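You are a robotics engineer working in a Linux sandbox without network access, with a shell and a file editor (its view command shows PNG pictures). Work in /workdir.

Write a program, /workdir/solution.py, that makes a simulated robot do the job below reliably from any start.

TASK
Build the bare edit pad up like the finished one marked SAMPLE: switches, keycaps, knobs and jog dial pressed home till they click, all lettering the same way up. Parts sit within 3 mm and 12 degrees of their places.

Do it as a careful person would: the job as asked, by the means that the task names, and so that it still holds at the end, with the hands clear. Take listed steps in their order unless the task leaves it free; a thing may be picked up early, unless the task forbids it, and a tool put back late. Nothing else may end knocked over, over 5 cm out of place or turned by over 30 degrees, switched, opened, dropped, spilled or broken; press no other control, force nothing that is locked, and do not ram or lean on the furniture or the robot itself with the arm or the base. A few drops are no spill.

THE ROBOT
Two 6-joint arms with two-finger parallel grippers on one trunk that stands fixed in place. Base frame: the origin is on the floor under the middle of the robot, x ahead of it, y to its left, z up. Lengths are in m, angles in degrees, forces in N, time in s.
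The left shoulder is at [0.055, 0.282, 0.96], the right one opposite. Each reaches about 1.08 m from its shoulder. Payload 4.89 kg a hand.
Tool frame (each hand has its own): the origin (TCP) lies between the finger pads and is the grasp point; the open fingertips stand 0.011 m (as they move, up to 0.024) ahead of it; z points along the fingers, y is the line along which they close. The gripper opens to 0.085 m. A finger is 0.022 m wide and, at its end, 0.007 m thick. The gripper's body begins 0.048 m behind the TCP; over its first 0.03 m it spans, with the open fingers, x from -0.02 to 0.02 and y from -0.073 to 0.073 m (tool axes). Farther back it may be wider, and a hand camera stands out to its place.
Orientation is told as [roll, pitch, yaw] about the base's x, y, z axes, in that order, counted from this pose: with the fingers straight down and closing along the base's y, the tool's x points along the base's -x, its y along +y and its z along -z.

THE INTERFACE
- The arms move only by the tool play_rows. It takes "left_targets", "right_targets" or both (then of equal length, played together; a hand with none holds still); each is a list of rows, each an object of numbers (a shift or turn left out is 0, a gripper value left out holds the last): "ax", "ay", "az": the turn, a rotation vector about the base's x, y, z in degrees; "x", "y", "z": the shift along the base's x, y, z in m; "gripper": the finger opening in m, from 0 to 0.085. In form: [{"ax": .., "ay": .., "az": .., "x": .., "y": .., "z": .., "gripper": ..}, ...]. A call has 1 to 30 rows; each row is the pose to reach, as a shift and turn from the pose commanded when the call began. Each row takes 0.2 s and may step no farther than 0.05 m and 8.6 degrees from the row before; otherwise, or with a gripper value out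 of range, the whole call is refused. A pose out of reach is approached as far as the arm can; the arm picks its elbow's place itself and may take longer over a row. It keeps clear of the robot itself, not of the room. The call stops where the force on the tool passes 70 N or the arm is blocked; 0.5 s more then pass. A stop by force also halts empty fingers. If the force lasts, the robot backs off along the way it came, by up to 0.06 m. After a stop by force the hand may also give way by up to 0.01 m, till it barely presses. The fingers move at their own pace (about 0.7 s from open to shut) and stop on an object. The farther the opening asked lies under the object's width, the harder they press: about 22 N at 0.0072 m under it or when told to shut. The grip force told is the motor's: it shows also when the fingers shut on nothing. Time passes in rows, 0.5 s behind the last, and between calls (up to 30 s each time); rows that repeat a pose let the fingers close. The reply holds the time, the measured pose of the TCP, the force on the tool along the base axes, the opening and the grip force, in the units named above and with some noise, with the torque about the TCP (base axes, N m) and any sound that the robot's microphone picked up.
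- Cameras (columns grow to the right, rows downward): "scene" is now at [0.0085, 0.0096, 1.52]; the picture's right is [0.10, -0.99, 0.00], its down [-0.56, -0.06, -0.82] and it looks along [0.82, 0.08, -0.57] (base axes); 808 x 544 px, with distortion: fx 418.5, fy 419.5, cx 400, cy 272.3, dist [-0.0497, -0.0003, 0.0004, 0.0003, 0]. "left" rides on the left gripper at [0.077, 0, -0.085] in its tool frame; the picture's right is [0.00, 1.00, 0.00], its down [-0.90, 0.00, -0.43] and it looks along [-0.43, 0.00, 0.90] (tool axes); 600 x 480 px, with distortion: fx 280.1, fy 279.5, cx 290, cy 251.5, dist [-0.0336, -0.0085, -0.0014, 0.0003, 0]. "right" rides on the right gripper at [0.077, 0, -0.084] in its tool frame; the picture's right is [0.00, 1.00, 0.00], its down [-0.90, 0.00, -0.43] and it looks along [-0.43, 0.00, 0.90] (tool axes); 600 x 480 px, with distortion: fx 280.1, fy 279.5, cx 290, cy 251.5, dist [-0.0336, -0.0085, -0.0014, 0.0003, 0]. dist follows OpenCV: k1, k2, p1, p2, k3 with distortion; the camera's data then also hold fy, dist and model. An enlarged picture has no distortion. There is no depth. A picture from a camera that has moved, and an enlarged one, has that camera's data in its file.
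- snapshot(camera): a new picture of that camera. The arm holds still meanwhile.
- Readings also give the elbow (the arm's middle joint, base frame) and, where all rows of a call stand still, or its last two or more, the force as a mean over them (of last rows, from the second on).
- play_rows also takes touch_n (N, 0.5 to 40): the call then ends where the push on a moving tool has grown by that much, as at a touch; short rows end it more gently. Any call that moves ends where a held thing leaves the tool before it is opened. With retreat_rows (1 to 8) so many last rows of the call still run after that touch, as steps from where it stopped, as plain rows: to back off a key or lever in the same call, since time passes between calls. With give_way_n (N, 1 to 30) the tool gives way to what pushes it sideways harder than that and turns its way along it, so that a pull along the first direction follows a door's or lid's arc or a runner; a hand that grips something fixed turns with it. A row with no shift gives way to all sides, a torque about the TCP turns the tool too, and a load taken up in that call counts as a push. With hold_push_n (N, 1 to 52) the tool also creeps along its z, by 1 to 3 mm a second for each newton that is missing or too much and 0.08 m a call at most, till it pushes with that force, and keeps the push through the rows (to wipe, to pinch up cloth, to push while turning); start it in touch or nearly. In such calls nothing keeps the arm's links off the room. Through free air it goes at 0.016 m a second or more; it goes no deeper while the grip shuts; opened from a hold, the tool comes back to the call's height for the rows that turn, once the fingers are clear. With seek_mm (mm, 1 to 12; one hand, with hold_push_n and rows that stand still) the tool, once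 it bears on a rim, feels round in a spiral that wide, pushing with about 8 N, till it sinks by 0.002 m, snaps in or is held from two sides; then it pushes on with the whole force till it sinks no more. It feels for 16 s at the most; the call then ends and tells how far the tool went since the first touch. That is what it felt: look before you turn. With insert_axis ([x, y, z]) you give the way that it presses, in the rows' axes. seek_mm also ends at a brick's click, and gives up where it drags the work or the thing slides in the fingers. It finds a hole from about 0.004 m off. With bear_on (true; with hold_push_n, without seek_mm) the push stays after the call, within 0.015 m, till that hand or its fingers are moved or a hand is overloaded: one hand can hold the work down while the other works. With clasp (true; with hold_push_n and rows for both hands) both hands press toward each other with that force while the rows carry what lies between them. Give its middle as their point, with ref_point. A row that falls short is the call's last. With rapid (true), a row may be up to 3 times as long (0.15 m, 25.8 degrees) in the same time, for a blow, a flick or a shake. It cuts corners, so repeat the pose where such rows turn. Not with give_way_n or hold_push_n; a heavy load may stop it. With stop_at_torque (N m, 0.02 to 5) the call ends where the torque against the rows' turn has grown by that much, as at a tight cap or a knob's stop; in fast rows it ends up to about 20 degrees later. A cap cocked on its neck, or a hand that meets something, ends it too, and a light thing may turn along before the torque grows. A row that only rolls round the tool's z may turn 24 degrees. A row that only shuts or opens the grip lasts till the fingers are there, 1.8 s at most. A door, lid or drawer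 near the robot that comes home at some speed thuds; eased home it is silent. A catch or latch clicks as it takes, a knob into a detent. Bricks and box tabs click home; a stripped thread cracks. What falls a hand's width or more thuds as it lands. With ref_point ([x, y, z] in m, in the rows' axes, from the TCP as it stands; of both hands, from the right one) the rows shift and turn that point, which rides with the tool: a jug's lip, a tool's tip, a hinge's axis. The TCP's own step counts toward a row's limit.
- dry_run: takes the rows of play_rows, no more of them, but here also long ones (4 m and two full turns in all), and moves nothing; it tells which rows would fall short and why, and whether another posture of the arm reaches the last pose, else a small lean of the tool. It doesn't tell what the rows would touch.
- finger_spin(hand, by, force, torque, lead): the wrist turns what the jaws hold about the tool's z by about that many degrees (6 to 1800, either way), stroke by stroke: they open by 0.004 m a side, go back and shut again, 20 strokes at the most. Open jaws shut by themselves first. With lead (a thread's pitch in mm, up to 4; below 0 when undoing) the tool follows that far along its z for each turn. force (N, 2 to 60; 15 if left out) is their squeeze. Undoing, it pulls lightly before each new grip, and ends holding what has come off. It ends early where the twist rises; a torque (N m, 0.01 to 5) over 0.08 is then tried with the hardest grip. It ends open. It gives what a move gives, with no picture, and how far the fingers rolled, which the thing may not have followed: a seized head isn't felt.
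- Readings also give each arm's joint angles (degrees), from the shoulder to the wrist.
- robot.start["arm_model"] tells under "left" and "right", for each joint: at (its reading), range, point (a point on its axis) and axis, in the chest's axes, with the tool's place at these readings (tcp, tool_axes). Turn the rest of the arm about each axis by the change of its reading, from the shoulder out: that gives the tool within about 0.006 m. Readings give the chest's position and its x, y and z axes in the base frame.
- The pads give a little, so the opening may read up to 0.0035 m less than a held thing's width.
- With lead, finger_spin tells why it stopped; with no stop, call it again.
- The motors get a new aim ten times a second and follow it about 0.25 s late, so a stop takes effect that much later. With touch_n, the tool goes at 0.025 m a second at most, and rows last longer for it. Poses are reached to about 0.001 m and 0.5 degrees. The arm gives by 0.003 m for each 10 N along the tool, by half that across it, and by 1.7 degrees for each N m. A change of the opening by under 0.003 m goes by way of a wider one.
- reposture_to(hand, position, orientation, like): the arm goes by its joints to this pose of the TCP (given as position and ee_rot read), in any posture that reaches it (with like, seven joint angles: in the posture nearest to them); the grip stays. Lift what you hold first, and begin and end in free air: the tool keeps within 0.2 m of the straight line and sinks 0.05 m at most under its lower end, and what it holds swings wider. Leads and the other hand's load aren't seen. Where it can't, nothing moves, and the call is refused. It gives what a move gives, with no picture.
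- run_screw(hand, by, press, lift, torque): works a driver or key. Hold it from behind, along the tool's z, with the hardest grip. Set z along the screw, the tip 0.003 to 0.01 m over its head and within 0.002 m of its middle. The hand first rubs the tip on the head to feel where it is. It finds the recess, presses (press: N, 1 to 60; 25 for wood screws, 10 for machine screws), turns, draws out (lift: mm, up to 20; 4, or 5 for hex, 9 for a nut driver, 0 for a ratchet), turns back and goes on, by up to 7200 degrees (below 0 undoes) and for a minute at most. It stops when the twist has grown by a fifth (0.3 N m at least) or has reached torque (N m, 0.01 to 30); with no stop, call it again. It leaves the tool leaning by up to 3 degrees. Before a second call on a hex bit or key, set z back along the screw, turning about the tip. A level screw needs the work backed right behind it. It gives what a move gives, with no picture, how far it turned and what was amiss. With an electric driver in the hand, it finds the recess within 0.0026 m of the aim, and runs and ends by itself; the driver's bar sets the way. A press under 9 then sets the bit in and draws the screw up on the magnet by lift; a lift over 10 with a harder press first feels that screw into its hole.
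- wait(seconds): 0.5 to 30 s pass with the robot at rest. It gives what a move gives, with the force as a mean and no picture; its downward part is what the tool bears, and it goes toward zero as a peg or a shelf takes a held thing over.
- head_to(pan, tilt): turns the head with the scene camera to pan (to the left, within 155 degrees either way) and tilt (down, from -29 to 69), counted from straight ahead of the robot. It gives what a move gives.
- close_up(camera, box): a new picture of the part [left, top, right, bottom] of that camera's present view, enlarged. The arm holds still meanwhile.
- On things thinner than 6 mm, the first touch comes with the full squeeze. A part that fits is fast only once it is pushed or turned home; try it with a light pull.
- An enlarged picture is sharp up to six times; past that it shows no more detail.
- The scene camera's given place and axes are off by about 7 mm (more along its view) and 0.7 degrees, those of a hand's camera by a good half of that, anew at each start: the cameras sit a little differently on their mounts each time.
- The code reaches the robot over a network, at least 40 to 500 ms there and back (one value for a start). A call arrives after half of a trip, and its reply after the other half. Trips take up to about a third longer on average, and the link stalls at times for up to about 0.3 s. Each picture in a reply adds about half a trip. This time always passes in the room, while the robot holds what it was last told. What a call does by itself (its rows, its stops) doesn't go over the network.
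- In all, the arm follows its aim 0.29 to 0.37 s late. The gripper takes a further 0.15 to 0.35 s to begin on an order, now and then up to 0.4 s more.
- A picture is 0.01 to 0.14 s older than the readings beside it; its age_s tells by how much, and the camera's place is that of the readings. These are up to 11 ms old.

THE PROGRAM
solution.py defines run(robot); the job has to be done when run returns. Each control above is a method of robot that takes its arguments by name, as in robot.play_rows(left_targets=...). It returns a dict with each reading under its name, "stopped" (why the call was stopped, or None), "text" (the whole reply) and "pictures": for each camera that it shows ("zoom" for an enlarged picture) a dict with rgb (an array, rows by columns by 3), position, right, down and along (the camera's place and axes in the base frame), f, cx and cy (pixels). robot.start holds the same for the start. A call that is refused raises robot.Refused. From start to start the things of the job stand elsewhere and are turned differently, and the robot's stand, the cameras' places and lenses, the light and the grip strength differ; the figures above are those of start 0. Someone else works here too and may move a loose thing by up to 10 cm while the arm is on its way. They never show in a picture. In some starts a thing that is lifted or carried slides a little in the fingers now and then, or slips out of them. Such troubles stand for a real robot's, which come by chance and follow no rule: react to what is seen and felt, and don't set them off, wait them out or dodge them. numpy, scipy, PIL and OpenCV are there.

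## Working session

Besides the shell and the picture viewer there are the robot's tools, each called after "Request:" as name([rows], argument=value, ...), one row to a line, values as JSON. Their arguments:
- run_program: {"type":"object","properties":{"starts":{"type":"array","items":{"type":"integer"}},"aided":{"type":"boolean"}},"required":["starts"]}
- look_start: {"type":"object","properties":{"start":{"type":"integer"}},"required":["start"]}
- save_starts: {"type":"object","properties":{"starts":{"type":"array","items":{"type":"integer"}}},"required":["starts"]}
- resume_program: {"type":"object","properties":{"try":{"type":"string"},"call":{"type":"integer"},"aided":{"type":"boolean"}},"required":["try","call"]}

Start 0 reads:
clock: 0.0
left_position: [0.593, 0.2657, 1.0727]
left_ee_rot: [0.0, 0.0, 0.0]
left_force: [0.5, -0.3, -0.1]
left_moment: [0.0, -0.02, -0.01]
left_finger_gap: 0.085
left_finger_force: 0.0
left_joint angles: [2.2, 7.0, 0.0, 92.8, 99.9, 90.0, 2.2]
left_elbow: [0.1085, 0.4093, 1.3812]
right_position: [0.5494, -0.1107, 1.0831]
right_ee_rot: [0.1, 0.0, 0.0]
right_force: [-0.6, 0.1, -0.2]
right_moment: [0.05, -0.03, -0.02]
right_finger_gap: 0.0852
right_finger_force: 0.1
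right_joint angles: [18.9, 10.1, 0.0, 87.7, 97.9, 90.0, 18.9]
right_elbow: [0.1297, -0.3887, 1.3797]
chest position: [-0.0, 0.0, 0.9599]
chest axes: [[1.0, -0.0002, 0.0], [0.0002, 1.0, 0.0], [0.0, 0.0, 1.0]]
head pan, tilt: [5.8, 34.5]
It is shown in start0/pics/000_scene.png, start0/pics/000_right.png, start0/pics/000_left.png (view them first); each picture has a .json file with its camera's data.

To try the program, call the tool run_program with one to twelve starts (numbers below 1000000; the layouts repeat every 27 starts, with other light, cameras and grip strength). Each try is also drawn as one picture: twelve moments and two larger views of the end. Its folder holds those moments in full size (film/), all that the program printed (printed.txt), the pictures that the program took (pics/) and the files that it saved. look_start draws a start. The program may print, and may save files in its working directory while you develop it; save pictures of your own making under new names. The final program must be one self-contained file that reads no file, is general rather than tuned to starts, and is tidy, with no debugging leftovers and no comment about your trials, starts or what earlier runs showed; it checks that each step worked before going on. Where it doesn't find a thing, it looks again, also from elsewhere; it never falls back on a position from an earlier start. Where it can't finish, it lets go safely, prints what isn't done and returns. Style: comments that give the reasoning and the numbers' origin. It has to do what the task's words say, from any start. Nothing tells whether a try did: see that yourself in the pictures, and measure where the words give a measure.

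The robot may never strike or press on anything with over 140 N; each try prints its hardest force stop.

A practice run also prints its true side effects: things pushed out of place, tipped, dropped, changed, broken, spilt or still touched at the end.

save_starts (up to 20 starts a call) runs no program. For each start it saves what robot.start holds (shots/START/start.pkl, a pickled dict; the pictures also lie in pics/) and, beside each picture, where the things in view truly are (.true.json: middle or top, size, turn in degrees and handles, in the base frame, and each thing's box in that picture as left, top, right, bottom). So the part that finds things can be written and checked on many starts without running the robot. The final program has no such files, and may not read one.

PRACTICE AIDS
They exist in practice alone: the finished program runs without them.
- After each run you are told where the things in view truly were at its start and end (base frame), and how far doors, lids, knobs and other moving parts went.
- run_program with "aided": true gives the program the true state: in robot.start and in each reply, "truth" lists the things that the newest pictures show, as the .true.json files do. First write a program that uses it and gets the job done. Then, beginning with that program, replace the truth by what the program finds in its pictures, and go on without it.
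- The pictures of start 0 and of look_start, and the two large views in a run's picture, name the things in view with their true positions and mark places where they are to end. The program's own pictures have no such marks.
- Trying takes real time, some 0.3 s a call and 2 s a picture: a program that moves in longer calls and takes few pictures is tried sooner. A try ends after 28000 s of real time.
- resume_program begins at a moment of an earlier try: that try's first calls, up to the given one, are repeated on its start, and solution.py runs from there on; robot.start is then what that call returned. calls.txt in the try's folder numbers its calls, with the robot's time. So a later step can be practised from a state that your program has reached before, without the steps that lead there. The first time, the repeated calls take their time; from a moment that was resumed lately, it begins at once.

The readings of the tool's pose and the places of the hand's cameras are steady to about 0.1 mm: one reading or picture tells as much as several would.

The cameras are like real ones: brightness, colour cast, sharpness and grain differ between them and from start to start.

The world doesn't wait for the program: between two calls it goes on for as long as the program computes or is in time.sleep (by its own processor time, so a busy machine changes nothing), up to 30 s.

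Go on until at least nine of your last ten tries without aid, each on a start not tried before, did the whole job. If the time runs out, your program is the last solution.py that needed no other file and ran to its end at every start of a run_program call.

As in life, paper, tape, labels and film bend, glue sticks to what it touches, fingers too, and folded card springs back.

```bash
cd /workdir; ls -laR . | head -50; cat start0/pics/*.json; nproc; free -g
```

```text
.:
total 16
drwxr-xr-x  4 agent agent 4096 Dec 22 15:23 .
drwxr-xr-x 22 root  root  4096 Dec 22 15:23 ..
drwxr-xr-x  2 agent agent 4096 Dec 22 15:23 pics
drwxr-xr-x  3 agent agent 4096 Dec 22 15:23 start0

./pics:
total 8
drwxr-xr-x 2 agent agent 4096 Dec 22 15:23 .
drwxr-xr-x 4 agent agent 4096 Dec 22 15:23 ..

./start0:
total 12
drwxr-xr-x 3 agent agent 4096 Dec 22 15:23 .
drwxr-xr-x 4 agent agent 4096 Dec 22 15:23 ..
drwxr-xr-x 2 agent agent 4096 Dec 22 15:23 pics

./start0/pics:
total 1328
drwxr-xr-x 2 agent agent   4096 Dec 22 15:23 .
drwxr-xr-x 3 agent agent   4096 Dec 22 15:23 ..
-rw-r--r-- 1 agent agent    276 Jan  1  1970 000_left.json
-rw-r--r-- 1 agent agent 367330 Jan  1  1970 000_left.png
-rw-r--r-- 1 agent agent    275 Jan  1  1970 000_right.json
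-rw-r--r-- 1 agent agent 359189 Jan  1  1970 000_right.png
-rw-r--r-- 1 agent agent    275 Jan  1  1970 000_scene.json
-rw-r--r-- 1 agent agent 606983 Jan  1  1970 000_scene.png
{"position": [0.5163, 0.2664, 1.157], "right": [0.0013, 1.0, -0.0008], "down": [0.9022, -0.0008, 0.4313], "along": [0.4313, -0.0013, -0.9022], "f": 280.1, "cx": 290.0, "cy": 251.5, "fy": 279.5, "dist": [-0.0336, -0.0085, -0.0014, 0.0003, 0], "model": "radial", "age_s": 0.032}{"position": [0.4719, -0.1101, 1.1696], "right": [0.0015, 1.0, 0.001], "down": [0.9021, -0.0019, 0.4316], "along": [0.4316, 0.0002, -0.9021], "f": 280.1, "cx": 290.0, "cy": 251.5, "fy": 279.5, "dist": [-0.0336, -0.0085, -0.0014, 0.0003, 0], "model": "radial", "age_s": 0.018}{"position": [0.0085, 0.0096, 1.52], "right": [0.1004, -0.9949, 0.0], "down": [-0.5634, -0.0568, -0.8243], "along": [0.8201, 0.0827, -0.5662], "f": 418.5, "cx": 400.0, "cy": 272.3, "fy": 419.5, "dist": [-0.0497, -0.0003, 0.0004, 0.0003, 0], "model": "radial", "age_s": 0.034}2
               total        used        free      shared  buff/cache   available
Mem:               3           0           3           0           0           3
Swap:              0           0           0
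```

View /workdir/start0/pics/000_scene.png

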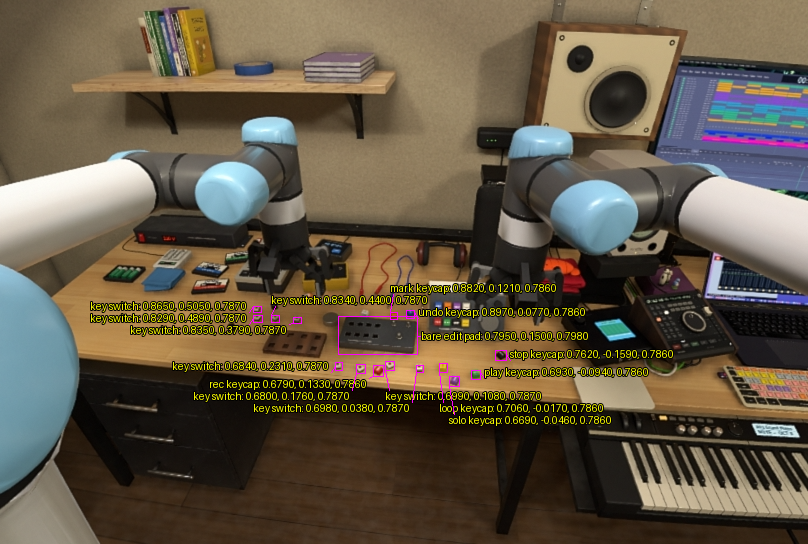

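View /workdir/start0/pics/000_right.png

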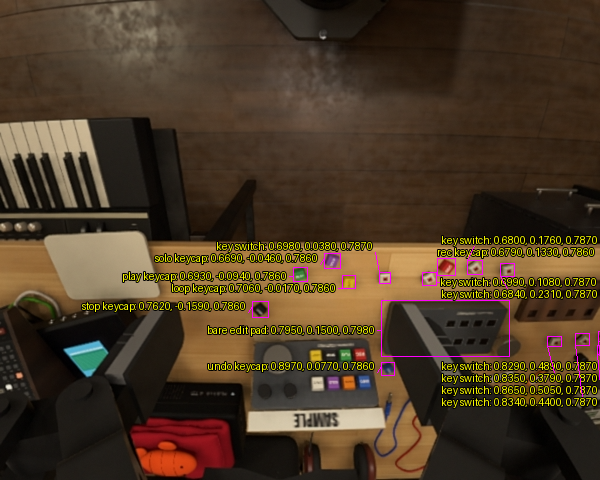

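View /workdir/start0/pics/000_left.png

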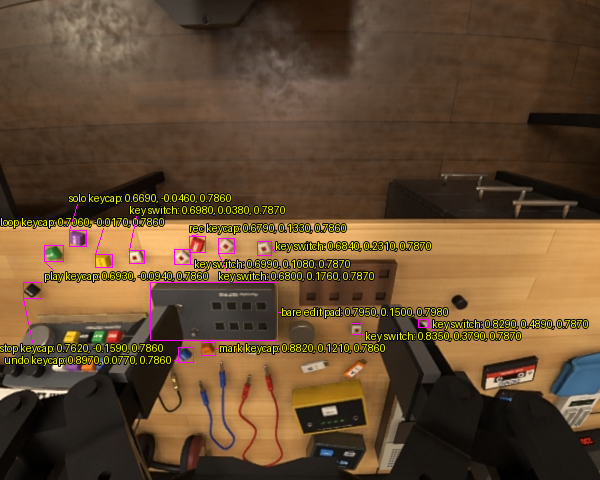

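Request:
save_starts(starts=[0,1,2,3,4,5,6,7,8,9,10,11,12,13,14,15,16,17,18,19])

```text
shots/0: start.pkl, pics/000_scene.true.json, pics/000_right.true.json, pics/000_left.true.json
shots/1: start.pkl, pics/000_scene.true.json, pics/000_right.true.json, pics/000_left.true.json
shots/2: start.pkl, pics/000_scene.true.json, pics/000_right.true.json, pics/000_left.true.json
shots/3: start.pkl, pics/000_scene.true.json, pics/000_right.true.json, pics/000_left.true.json
shots/4: start.pkl, pics/000_scene.true.json, pics/000_right.true.json, pics/000_left.true.json
shots/5: start.pkl, pics/000_scene.true.json, pics/000_right.true.json, pics/000_left.true.json
shots/6: start.pkl, pics/000_scene.true.json, pics/000_right.true.json, pics/000_left.true.json
shots/7: start.pkl, pics/000_scene.true.json, pics/000_right.true.json, pics/000_left.true.json
shots/8: start.pkl, pics/000_scene.true.json, pics/000_right.true.json, pics/000_left.true.json
shots/9: start.pkl, pics/000_scene.true.json, pics/000_right.true.json, pics/000_left.true.json
shots/10: start.pkl, pics/000_scene.true.json, pics/000_right.true.json, pics/000_left.true.json
shots/11: start.pkl, pics/000_scene.true.json, pics/000_right.true.json, pics/000_left.true.json
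shots/12: start.pkl, pics/000_scene.true.json, pics/000_right.true.json, pics/000_left.true.json
shots/13: start.pkl, pics/000_scene.true.json, pics/000_right.true.json, pics/000_left.true.json
shots/14: start.pkl, pics/000_scene.true.json, pics/000_right.true.json, pics/000_left.true.json
shots/15: start.pkl, pics/000_scene.true.json, pics/000_right.true.json, pics/000_left.true.json
shots/16: start.pkl, pics/000_scene.true.json, pics/000_right.true.json, pics/000_left.true.json
shots/17: start.pkl, pics/000_scene.true.json, pics/000_right.true.json, pics/000_left.true.json
shots/18: start.pkl, pics/000_scene.true.json, pics/000_right.true.json, pics/000_left.true.json
shots/19: start.pkl, pics/000_scene.true.json, pics/000_right.true.json, pics/000_left.true.json
```

Request:
save_starts(starts=[20,21,22,23,24,25,26])

```text
shots/20: start.pkl, pics/000_scene.true.json, pics/000_right.true.json, pics/000_left.true.json
shots/21: start.pkl, pics/000_scene.true.json, pics/000_right.true.json, pics/000_left.true.json
shots/22: start.pkl, pics/000_scene.true.json, pics/000_right.true.json, pics/000_left.true.json
shots/23: start.pkl, pics/000_scene.true.json, pics/000_right.true.json, pics/000_left.true.json
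shots/24: start.pkl, pics/000_scene.true.json, pics/000_right.true.json, pics/000_left.true.json
shots/25: start.pkl, pics/000_scene.true.json, pics/000_right.true.json, pics/000_left.true.json
shots/26: start.pkl, pics/000_scene.true.json, pics/000_right.true.json, pics/000_left.true.json
```

```bash
cd /workdir; ls shots/0 shots/0/pics; cat shots/0/pics/000_scene.true.json; echo; python3 -c "
import pickle
d=pickle.load(open('shots/0/start.pkl','rb'))
for k,v in d.items():
    if k=='pictures':
        for c,p in v.items(): print(c,{a:(b if a!='rgb' else b.shape) for a,b in p.items()})
    else: print(k,':',v)
"; python3 -c "import cv2,scipy,numpy,sys;print(cv2.__version__,scipy.__version__,numpy.__version__,sys.version)"; pip list 2>/dev/null
```

```text
shots/0:
pics
start.pkl

shots/0/pics:
000_left.json
000_left.png
000_left.true.json
000_right.json
000_right.png
000_right.true.json
000_scene.json
000_scene.png
000_scene.true.json
{"time_s": 0.0, "things": [{"name": "bare edit pad", "centre": [0.795, 0.15, 0.798], "size": [0.19, 0.1, 0.036], "yaw": -90.0, "tilt": 0, "foot_top_z": [0.78, 0.816], "box": [338, 316, 417, 354]}, {"name": "key switch", "centre": [0.829, 0.489, 0.787], "size": [0.016, 0.016, 0.015], "yaw": -5.0, "tilt": 0, "foot_top_z": [0.78, 0.795], "box": [253, 315, 262, 322]}, {"name": "rec keycap", "centre": [0.679, 0.133, 0.786], "size": [0.018, 0.018, 0.012], "yaw": 155.0, "tilt": 0, "foot_top_z": [0.78, 0.791], "box": [373, 365, 383, 376]}, {"name": "key switch", "centre": [0.835, 0.379, 0.787], "size": [0.016, 0.016, 0.015], "yaw": 89.0, "tilt": 0, "foot_top_z": [0.78, 0.795], "box": [293, 317, 301, 323]}, {"name": "play keycap", "centre": [0.693, -0.094, 0.786], "size": [0.018, 0.018, 0.012], "yaw": 108.0, "tilt": 0, "foot_top_z": [0.78, 0.791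], "box": [471, 370, 480, 379]}, {"name": "key switch", "centre": [0.699, 0.108, 0.787], "size": [0.016, 0.016, 0.015], "yaw": 127.0, "tilt": 0, "foot_top_z": [0.78, 0.795], "box": [385, 361, 394, 370]}, {"name": "stop keycap", "centre": [0.762, -0.159, 0.786], "size": [0.018, 0.018, 0.012], "yaw": 39.0, "tilt": 0, "foot_top_z": [0.78, 0.791], "box": [495, 350, 506, 360]}, {"name": "key switch", "centre": [0.684, 0.231, 0.787], "size": [0.016, 0.016, 0.015], "yaw": -164.0, "tilt": 0, "foot_top_z": [0.78, 0.795], "box": [335, 362, 342, 370]}, {"name": "loop keycap", "centre": [0.706, -0.017, 0.786], "size": [0.018, 0.018, 0.012], "yaw": -3.0, "tilt": 0, "foot_top_z": [0.78, 0.791], "box": [439, 363, 447, 372]}, {"name": "key switch", "centre": [0.865, 0.505, 0.787], "size": [0.016, 0.016, 0.015], "yaw": -91.0, "tilt": 0, "foot_top_z": [0.78, 0.795], "box": [253, 306, 261, 312]}, {"name": "undo keycap", "centre": [0.897, 0.077, 0.786], "size": [0.018, 0.018, 0.012], "yaw": -148.0, "tilt": 0, "foot_top_z": [0.78, 0.791], "box": [406, 310, 414, 318]}, {"name": "key switch", "centre": [0.834, 0.44, 0.787], "size": [0.016, 0.016, 0.015], "yaw": -120.0, "tilt": 0, "foot_top_z": [0.78, 0.795], "box": [271, 315, 279, 322]}, {"name": "mark keycap", "centre": [0.882, 0.121, 0.786], "size": [0.018, 0.018, 0.012], "yaw": -71.0, "tilt": 0, "foot_top_z": [0.78, 0.791], "box": [390, 312, 397, 319]}, {"name": "key switch", "centre": [0.698, 0.038, 0.787], "size": [0.016, 0.016, 0.015], "yaw": -173.0, "tilt": 0, "foot_top_z": [0.78, 0.795], "box": [416, 365, 423, 372]}, {"name": "solo keycap", "centre": [0.669, -0.046, 0.786], "size": [0.018, 0.018, 0.012], "yaw": 162.0, "tilt": 0, "foot_top_z": [0.78, 0.791], "box": [449, 376, 459, 386]}, {"name": "key switch", "centre": [0.68, 0.176, 0.787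], "size": [0.016, 0.016, 0.015], "yaw": 45.0, "tilt": 0, "foot_top_z": [0.78, 0.795], "box": [356, 364, 365, 373]}]}
stopped : None
text : clock: 0.0
left_position: [0.593, 0.2657, 1.0727]
left_ee_rot: [0.0, 0.0, 0.0]
left_force: [0.5, -0.3, -0.1]
left_moment: [0.0, -0.02, -0.01]
left_finger_gap: 0.085
left_finger_force: 0.0
left_joint angles: [2.2, 7.0, 0.0, 92.8, 99.9, 90.0, 2.2]
left_elbow: [0.1085, 0.4093, 1.3812]
right_position: [0.5494, -0.1107, 1.0831]
right_ee_rot: [0.1, 0.0, 0.0]
right_force: [-0.6, 0.1, -0.2]
right_moment: [0.05, -0.03, -0.02]
right_finger_gap: 0.0852
right_finger_force: 0.1
right_joint angles: [18.9, 10.1, 0.0, 87.7, 97.9, 90.0, 18.9]
right_elbow: [0.1297, -0.3887, 1.3797]
chest position: [-0.0, 0.0, 0.9599]
chest axes: [[1.0, -0.0002, 0.0], [0.0002, 1.0, 0.0], [0.0, 0.0, 1.0]]
head pan, tilt: [5.8, 34.5]
clock : 0.0
left_position : [0.593, 0.2657, 1.0727]
left_ee_rot : [0.0, 0.0, 0.0]
left_force : [0.5, -0.3, -0.1]
left_moment : [0.0, -0.02, -0.01]
left_finger_gap : 0.085
left_finger_force : 0.0
left_joint angles : [2.2, 7.0, 0.0, 92.8, 99.9, 90.0, 2.2]
left_elbow : [0.1085, 0.4093, 1.3812]
right_position : [0.5494, -0.1107, 1.0831]
right_ee_rot : [0.1, 0.0, 0.0]
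right_force : [-0.6, 0.1, -0.2]
right_moment : [0.05, -0.03, -0.02]
right_finger_gap : 0.0852
right_finger_force : 0.1
right_joint angles : [18.9, 10.1, 0.0, 87.7, 97.9, 90.0, 18.9]
right_elbow : [0.1297, -0.3887, 1.3797]
chest position : [-0.0, 0.0, 0.9599]
chest axes : [[1.0, -0.0002, 0.0], [0.0002, 1.0, 0.0], [0.0, 0.0, 1.0]]
head pan, tilt : [5.8, 34.5]
scene {'position': array([0.0085, 0.0096, 1.52  ]), 'right': array([ 0.1004, -0.9949,  0.    ]), 'down': array([-0.5634, -0.0568, -0.8243]), 'along': array([ 0.8201,  0.0827, -0.5662]), 'f': 418.5, 'cx': 400.0, 'cy': 272.3, 'fy': 419.5, 'dist': array([-0.0497, -0.0003,  0.0004,  0.0003,  0.    ]), 'model': 'radial', 'age_s': 0.034, 'rgb': (544, 808, 3)}
right {'position': array([ 0.4719, -0.1101,  1.1696]), 'right': array([0.0015, 1.    , 0.001 ]), 'down': array([ 0.9021, -0.0019,  0.4316]), 'along': array([ 4.316e-01,  2.000e-04, -9.021e-01]), 'f': 280.1, 'cx': 290.0, 'cy': 251.5, 'fy': 279.5, 'dist': array([-0.0336, -0.0085, -0.0014,  0.0003,  0.    ]), 'model': 'radial', 'age_s': 0.018, 'rgb': (480, 600, 3)}
left {'position': array([0.5163, 0.2664, 1.157 ]), 'right': array([ 1.3e-03,  1.0e+00, -8.0e-04]), 'down': array([ 9.022e-01, -8.000e-04,  4.313e-01]), 'along': array([ 0.4313, -0.0013, -0.9022]), 'f': 280.1, 'cx': 290.0, 'cy': 251.5, 'fy': 279.5, 'dist': array([-0.0336, -0.0085, -0.0014,  0.0003,  0.    ]), 'model': 'radial', 'age_s': 0.032, 'rgb': (480, 600, 3)}
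arm_model : {'left': {'at': [2.16, 7.03, 0.0, 92.82, 99.87, 89.98, 2.17], 'range': [[-170.0, 170.0], [-95.0, 112.0], [0.0, 0.0], [2.0, 164.0], [-66.0, 273.0], [-170.0, 170.0], [-175.0, 175.0]], 'point': [[0.06, 0.42, 0.0], [0.0548, 0.2821, 0.0], [0.0548, 0.2821, 0.0], [0.1117, 0.411, 0.4218], [0.4977, 0.3965, 0.3547], [0.4929, 0.2695, 0.3547], [0.5928, 0.2657, 0.2547]], 'axis': [[0.0, 0.0, -1.0], [0.0378, 0.9993, 0.0], [0.0, 0.0, 0.0], [0.0378, 0.9993, 0.0], [-0.0378, -0.9993, 0.0], [0.9993, -0.0378, 0.0003], [-0.0003, 0.0003, 1.0]], 'slides': [False, False, False, False, False, False, False], 'tcp': [0.5929, 0.2657, 0.1127], 'tool_axes': [[-1.0, 0.0, -0.0003], [0.0, 1.0, -0.0003], [0.0003, -0.0003, -1.0]]}, 'right': {'at': [18.89, 10.1, 0.0, 87.71, 97.88, 89.95, 18.93], 'range': [[-170.0, 170.0], [-95.0, 112.0], [0.0, 0.0], [2.0, 164.0], [-66.0, 273.0], [-170.0, 170.0], [-175.0, 175.0]], 'point': [[0.06, -0.42, 0.0], [0.0153, -0.2894, 0.0], [0.0153, -0.2894, 0.0], [0.1283, -0.3892, 0.4184], [0.4957, -0.2635, 0.3651], [0.4546, -0.1433, 0.3651], [0.5493, -0.1108, 0.2652]], 'axis': [[0.0, 0.0, 1.0], [-0.3238, 0.9461, 0.0], [0.0, 0.0, 0.0], [-0.3238, 0.9461, 0.0], [0.3238, -0.9461, 0.0], [-0.9461, -0.3238, -0.0012], [0.0009, 0.0012, -1.0]], 'slides': [False, False, False, False, False, False, False], 'tcp': [0.5494, -0.1106, 0.1232], 'tool_axes': [[-1.0, 0.0006, -0.0009], [0.0006, 1.0, 0.0012], [0.0009, 0.0012, -1.0]]}}
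4.12.0 1.16.1 2.3.5 3.13.15 (main, Aug  5 2026, 12:25:43) [GCC 15.3.0]
```

```bash
cd /workdir; python3 -c "
import json
for s in range(27):
    T={}
    for c in ['scene','left','right']:
        for t in json.load(open(f'shots/{s}/pics/000_{c}.true.json'))['things']:
            T[(t['name'],tuple(t['centre']))]=t
    print('==',s,len(T))
    for k,t in sorted(T.items()):
        if s<3 or ('key' not in t['name']) or t['tilt']: print('  ',{a:b for a,b in t.items() if a!='box'})
"; python3 -c "
from PIL import Image
for k in range(3):
    W=Image.new('RGB',(1800,3*330))
    for i in range(9):
        im=Image.open(f'shots/{k*9+i}/pics/000_scene.png').crop((100,180,700,510))
        W.paste(im,((i%3)*600,(i//3)*330))
    W.save(f'pics/ov{k}.png')
"
```

```text
== 0 16
   {'name': 'bare edit pad', 'centre': [0.795, 0.15, 0.798], 'size': [0.19, 0.1, 0.036], 'yaw': -90.0, 'tilt': 0, 'foot_top_z': [0.78, 0.816]}
   {'name': 'key switch', 'centre': [0.68, 0.176, 0.787], 'size': [0.016, 0.016, 0.015], 'yaw': 45.0, 'tilt': 0, 'foot_top_z': [0.78, 0.795]}
   {'name': 'key switch', 'centre': [0.684, 0.231, 0.787], 'size': [0.016, 0.016, 0.015], 'yaw': -164.0, 'tilt': 0, 'foot_top_z': [0.78, 0.795]}
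   {'name': 'key switch', 'centre': [0.698, 0.038, 0.787], 'size': [0.016, 0.016, 0.015], 'yaw': -173.0, 'tilt': 0, 'foot_top_z': [0.78, 0.795]}
   {'name': 'key switch', 'centre': [0.699, 0.108, 0.787], 'size': [0.016, 0.016, 0.015], 'yaw': 127.0, 'tilt': 0, 'foot_top_z': [0.78, 0.795]}
   {'name': 'key switch', 'centre': [0.829, 0.489, 0.787], 'size': [0.016, 0.016, 0.015], 'yaw': -5.0, 'tilt': 0, 'foot_top_z': [0.78, 0.795]}
   {'name': 'key switch', 'centre': [0.834, 0.44, 0.787], 'size': [0.016, 0.016, 0.015], 'yaw': -120.0, 'tilt': 0, 'foot_top_z': [0.78, 0.795]}
   {'name': 'key switch', 'centre': [0.835, 0.379, 0.787], 'size': [0.016, 0.016, 0.015], 'yaw': 89.0, 'tilt': 0, 'foot_top_z': [0.78, 0.795]}
   {'name': 'key switch', 'centre': [0.865, 0.505, 0.787], 'size': [0.016, 0.016, 0.015], 'yaw': -91.0, 'tilt': 0, 'foot_top_z': [0.78, 0.795]}
   {'name': 'loop keycap', 'centre': [0.706, -0.017, 0.786], 'size': [0.018, 0.018, 0.012], 'yaw': -3.0, 'tilt': 0, 'foot_top_z': [0.78, 0.791]}
   {'name': 'mark keycap', 'centre': [0.882, 0.121, 0.786], 'size': [0.018, 0.018, 0.012], 'yaw': -71.0, 'tilt': 0, 'foot_top_z': [0.78, 0.791]}
   {'name': 'play keycap', 'centre': [0.693, -0.094, 0.786], 'size': [0.018, 0.018, 0.012], 'yaw': 108.0, 'tilt': 0, 'foot_top_z': [0.78, 0.791]}
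   {'name': 'rec keycap', 'centre': [0.679, 0.133, 0.786], 'size': [0.018, 0.018, 0.012], 'yaw': 155.0, 'tilt': 0, 'foot_top_z': [0.78, 0.791]}
   {'name': 'solo keycap', 'centre': [0.669, -0.046, 0.786], 'size': [0.018, 0.018, 0.012], 'yaw': 162.0, 'tilt': 0, 'foot_top_z': [0.78, 0.791]}
   {'name': 'stop keycap', 'centre': [0.762, -0.159, 0.786], 'size': [0.018, 0.018, 0.012], 'yaw': 39.0, 'tilt': 0, 'foot_top_z': [0.78, 0.791]}
   {'name': 'undo keycap', 'centre': [0.897, 0.077, 0.786], 'size': [0.018, 0.018, 0.012], 'yaw': -148.0, 'tilt': 0, 'foot_top_z': [0.78, 0.791]}
== 1 16
   {'name': 'bare edit pad', 'centre': [0.795, 0.1, 0.798], 'size': [0.19, 0.1, 0.036], 'yaw': -90.0, 'tilt': 0, 'foot_top_z': [0.78, 0.816]}
   {'name': 'key switch', 'centre': [0.661, 0.097, 0.787], 'size': [0.016, 0.016, 0.015], 'yaw': -129.0, 'tilt': 0, 'foot_top_z': [0.78, 0.795]}
   {'name': 'key switch', 'centre': [0.678, 0.391, 0.787], 'size': [0.016, 0.016, 0.015], 'yaw': 29.0, 'tilt': 0, 'foot_top_z': [0.78, 0.795]}
   {'name': 'key switch', 'centre': [0.692, 0.259, 0.787], 'size': [0.016, 0.016, 0.015], 'yaw': 11.0, 'tilt': 0, 'foot_top_z': [0.78, 0.795]}
   {'name': 'key switch', 'centre': [0.71, 0.091, 0.787], 'size': [0.016, 0.016, 0.015], 'yaw': -81.0, 'tilt': 0, 'foot_top_z': [0.78, 0.795]}
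   {'name': 'key switch', 'centre': [0.715, 0.143, 0.787], 'size': [0.016, 0.016, 0.015], 'yaw': 170.0, 'tilt': 0, 'foot_top_z': [0.78, 0.795]}
   {'name': 'key switch', 'centre': [0.746, 0.469, 0.787], 'size': [0.016, 0.016, 0.015], 'yaw': -166.0, 'tilt': 0, 'foot_top_z': [0.78, 0.795]}
   {'name': 'key switch', 'centre': [0.865, 0.351, 0.787], 'size': [0.016, 0.016, 0.015], 'yaw': 93.0, 'tilt': 0, 'foot_top_z': [0.78, 0.795]}
   {'name': 'key switch', 'centre': [0.874, 0.17, 0.787], 'size': [0.016, 0.016, 0.015], 'yaw': -152.0, 'tilt': 0, 'foot_top_z': [0.78, 0.795]}
   {'name': 'loop keycap', 'centre': [0.69, -0.03, 0.786], 'size': [0.018, 0.018, 0.012], 'yaw': -77.0, 'tilt': 0, 'foot_top_z': [0.78, 0.791]}
   {'name': 'mark keycap', 'centre': [0.716, 0.011, 0.786], 'size': [0.018, 0.018, 0.012], 'yaw': 123.0, 'tilt': 0, 'foot_top_z': [0.78, 0.791]}
   {'name': 'play keycap', 'centre': [0.717, -0.074, 0.786], 'size': [0.018, 0.018, 0.012], 'yaw': -14.0, 'tilt': 0, 'foot_top_z': [0.78, 0.791]}
   {'name': 'rec keycap', 'centre': [0.688, 0.2, 0.786], 'size': [0.018, 0.018, 0.012], 'yaw': -13.0, 'tilt': 0, 'foot_top_z': [0.78, 0.791]}
   {'name': 'solo keycap', 'centre': [0.693, 0.048, 0.786], 'size': [0.018, 0.018, 0.012], 'yaw': -91.0, 'tilt': 0, 'foot_top_z': [0.78, 0.791]}
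   {'name': 'stop keycap', 'centre': [0.771, -0.058, 0.786], 'size': [0.018, 0.018, 0.012], 'yaw': 27.0, 'tilt': 0, 'foot_top_z': [0.78, 0.791]}
   {'name': 'undo keycap', 'centre': [0.751, -0.247, 0.786], 'size': [0.018, 0.018, 0.012], 'yaw': 97.0, 'tilt': 0, 'foot_top_z': [0.78, 0.791]}
== 2 16
   {'name': 'bare edit pad', 'centre': [0.795, 0.0, 0.798], 'size': [0.19, 0.1, 0.036], 'yaw': -90.0, 'tilt': 0, 'foot_top_z': [0.78, 0.816]}
   {'name': 'key switch', 'centre': [0.67, 0.257, 0.787], 'size': [0.016, 0.016, 0.015], 'yaw': -91.0, 'tilt': 0, 'foot_top_z': [0.78, 0.795]}
   {'name': 'key switch', 'centre': [0.679, 0.114, 0.787], 'size': [0.016, 0.016, 0.015], 'yaw': 7.0, 'tilt': 0, 'foot_top_z': [0.78, 0.795]}
   {'name': 'key switch', 'centre': [0.685, 0.066, 0.787], 'size': [0.016, 0.016, 0.015], 'yaw': -51.0, 'tilt': 0, 'foot_top_z': [0.78, 0.795]}
   {'name': 'key switch', 'centre': [0.756, 0.119, 0.788], 'size': [0.016, 0.016, 0.015], 'yaw': 13.0, 'tilt': 90, 'foot_top_z': [0.78, 0.796]}
   {'name': 'key switch', 'centre': [0.825, 0.283, 0.787], 'size': [0.016, 0.016, 0.015], 'yaw': -3.0, 'tilt': 0, 'foot_top_z': [0.78, 0.795]}
   {'name': 'key switch', 'centre': [0.878, -0.018, 0.787], 'size': [0.016, 0.016, 0.015], 'yaw': -56.0, 'tilt': 0, 'foot_top_z': [0.78, 0.795]}
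   {'name': 'key switch', 'centre': [0.881, 0.366, 0.787], 'size': [0.016, 0.016, 0.015], 'yaw': -37.0, 'tilt': 0, 'foot_top_z': [0.78, 0.795]}
   {'name': 'key switch', 'centre': [0.884, 0.226, 0.787], 'size': [0.016, 0.016, 0.015], 'yaw': 43.0, 'tilt': 0, 'foot_top_z': [0.78, 0.795]}
   {'name': 'loop keycap', 'centre': [0.695, -0.149, 0.786], 'size': [0.018, 0.018, 0.012], 'yaw': -147.0, 'tilt': 0, 'foot_top_z': [0.78, 0.791]}
   {'name': 'mark keycap', 'centre': [0.706, -0.075, 0.786], 'size': [0.018, 0.018, 0.012], 'yaw': 120.0, 'tilt': 0, 'foot_top_z': [0.78, 0.791]}
   {'name': 'play keycap', 'centre': [0.792, -0.429, 0.786], 'size': [0.018, 0.018, 0.012], 'yaw': 119.0, 'tilt': 0, 'foot_top_z': [0.78, 0.791]}
   {'name': 'rec keycap', 'centre': [0.746, -0.156, 0.786], 'size': [0.018, 0.018, 0.012], 'yaw': -84.0, 'tilt': 0, 'foot_top_z': [0.78, 0.791]}
   {'name': 'solo keycap', 'centre': [0.719, -0.2, 0.786], 'size': [0.018, 0.018, 0.012], 'yaw': -77.0, 'tilt': 0, 'foot_top_z': [0.78, 0.791]}
   {'name': 'stop keycap', 'centre': [0.69, -0.31, 0.786], 'size': [0.018, 0.018, 0.012], 'yaw': 156.0, 'tilt': 0, 'foot_top_z': [0.78, 0.791]}
   {'name': 'undo keycap', 'centre': [0.741, -0.34, 0.786], 'size': [0.018, 0.018, 0.012], 'yaw': 57.0, 'tilt': 0, 'foot_top_z': [0.78, 0.791]}
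== 3 16
   {'name': 'bare edit pad', 'centre': [0.895, 0.2, 0.798], 'size': [0.19, 0.1, 0.036], 'yaw': -90.0, 'tilt': 0, 'foot_top_z': [0.78, 0.816]}
   {'name': 'key switch', 'centre': [0.786, 0.513, 0.787], 'size': [0.016, 0.016, 0.015], 'yaw': -167.0, 'tilt': 141, 'foot_top_z': [0.776, 0.798]}
== 4 16
   {'name': 'bare edit pad', 'centre': [0.845, 0.05, 0.798], 'size': [0.19, 0.1, 0.036], 'yaw': -90.0, 'tilt': 0, 'foot_top_z': [0.78, 0.816]}
== 5 16
   {'name': 'bare edit pad', 'centre': [0.845, 0.1, 0.798], 'size': [0.19, 0.1, 0.036], 'yaw': -90.0, 'tilt': 0, 'foot_top_z': [0.78, 0.816]}
== 6 16
   {'name': 'bare edit pad', 'centre': [0.795, 0.1, 0.798], 'size': [0.19, 0.1, 0.036], 'yaw': -90.0, 'tilt': 0, 'foot_top_z': [0.78, 0.816]}
== 7 16
   {'name': 'bare edit pad', 'centre': [0.845, 0.1, 0.798], 'size': [0.19, 0.1, 0.036], 'yaw': -90.0, 'tilt': 0, 'foot_top_z': [0.78, 0.816]}
== 8 16
   {'name': 'bare edit pad', 'centre': [0.845, 0.15, 0.798], 'size': [0.19, 0.1, 0.036], 'yaw': -90.0, 'tilt': 0, 'foot_top_z': [0.78, 0.816]}
== 9 16
   {'name': 'bare edit pad', 'centre': [0.795, 0.05, 0.798], 'size': [0.19, 0.1, 0.036], 'yaw': -90.0, 'tilt': 0, 'foot_top_z': [0.78, 0.816]}
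== 10 16
   {'name': 'bare edit pad', 'centre': [0.895, 0.15, 0.798], 'size': [0.19, 0.1, 0.036], 'yaw': -90.0, 'tilt': 0, 'foot_top_z': [0.78, 0.816]}
== 11 16
   {'name': 'bare edit pad', 'centre': [0.895, 0.1, 0.798], 'size': [0.19, 0.1, 0.036], 'yaw': -90.0, 'tilt': 0, 'foot_top_z': [0.78, 0.816]}
== 12 16
   {'name': 'bare edit pad', 'centre': [0.795, 0.1, 0.798], 'size': [0.19, 0.1, 0.036], 'yaw': -90.0, 'tilt': 0, 'foot_top_z': [0.78, 0.816]}
== 13 16
   {'name': 'bare edit pad', 'centre': [0.845, 0.05, 0.798], 'size': [0.19, 0.1, 0.036], 'yaw': -90.0, 'tilt': 0, 'foot_top_z': [0.78, 0.816]}
== 14 16
   {'name': 'bare edit pad', 'centre': [0.895, 0.1, 0.798], 'size': [0.19, 0.1, 0.036], 'yaw': -90.0, 'tilt': 0, 'foot_top_z': [0.78, 0.816]}
== 15 16
   {'name': 'bare edit pad', 'centre': [0.895, 0.1, 0.798], 'size': [0.19, 0.1, 0.036], 'yaw': -90.0, 'tilt': 0, 'foot_top_z': [0.78, 0.816]}
== 16 16
   {'name': 'bare edit pad', 'centre': [0.846, 0.189, 0.798], 'size': [0.19, 0.1, 0.036], 'yaw': -89.0, 'tilt': 0, 'foot_top_z': [0.78, 0.816]}
== 17 16
   {'name': 'bare edit pad', 'centre': [0.795, 0.15, 0.798], 'size': [0.19, 0.1, 0.036], 'yaw': -90.0, 'tilt': 0, 'foot_top_z': [0.78, 0.816]}
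== 18 16
   {'name': 'bare edit pad', 'centre': [0.845, 0.05, 0.798], 'size': [0.19, 0.1, 0.036], 'yaw': -90.0, 'tilt': 0, 'foot_top_z': [0.78, 0.816]}
== 19 16
   {'name': 'bare edit pad', 'centre': [0.862, 0.0, 0.798], 'size': [0.19, 0.1, 0.036], 'yaw': 55.0, 'tilt': 0, 'foot_top_z': [0.78, 0.816]}
== 20 16
   {'name': 'bare edit pad', 'centre': [0.795, 0.1, 0.798], 'size': [0.19, 0.1, 0.036], 'yaw': -90.0, 'tilt': 0, 'foot_top_z': [0.78, 0.816]}
== 21 16
   {'name': 'bare edit pad', 'centre': [0.795, 0.05, 0.798], 'size': [0.19, 0.1, 0.036], 'yaw': -90.0, 'tilt': 0, 'foot_top_z': [0.78, 0.816]}
== 22 16
   {'name': 'bare edit pad', 'centre': [0.845, 0.15, 0.798], 'size': [0.19, 0.1, 0.036], 'yaw': -90.0, 'tilt': 0, 'foot_top_z': [0.78, 0.816]}
== 23 16
   {'name': 'bare edit pad', 'centre': [0.895, 0.1, 0.798], 'size': [0.19, 0.1, 0.036], 'yaw': -90.0, 'tilt': 0, 'foot_top_z': [0.78, 0.816]}
== 24 16
   {'name': 'bare edit pad', 'centre': [0.845, 0.05, 0.798], 'size': [0.19, 0.1, 0.036], 'yaw': -90.0, 'tilt': 0, 'foot_top_z': [0.78, 0.816]}
== 25 16
   {'name': 'bare edit pad', 'centre': [0.814, 0.095, 0.798], 'size': [0.19, 0.1, 0.036], 'yaw': -177.0, 'tilt': 0, 'foot_top_z': [0.78, 0.816]}
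== 26 16
   {'name': 'bare edit pad', 'centre': [0.895, 0.1, 0.798], 'size': [0.19, 0.1, 0.036], 'yaw': -90.0, 'tilt': 0, 'foot_top_z': [0.78, 0.816]}
```

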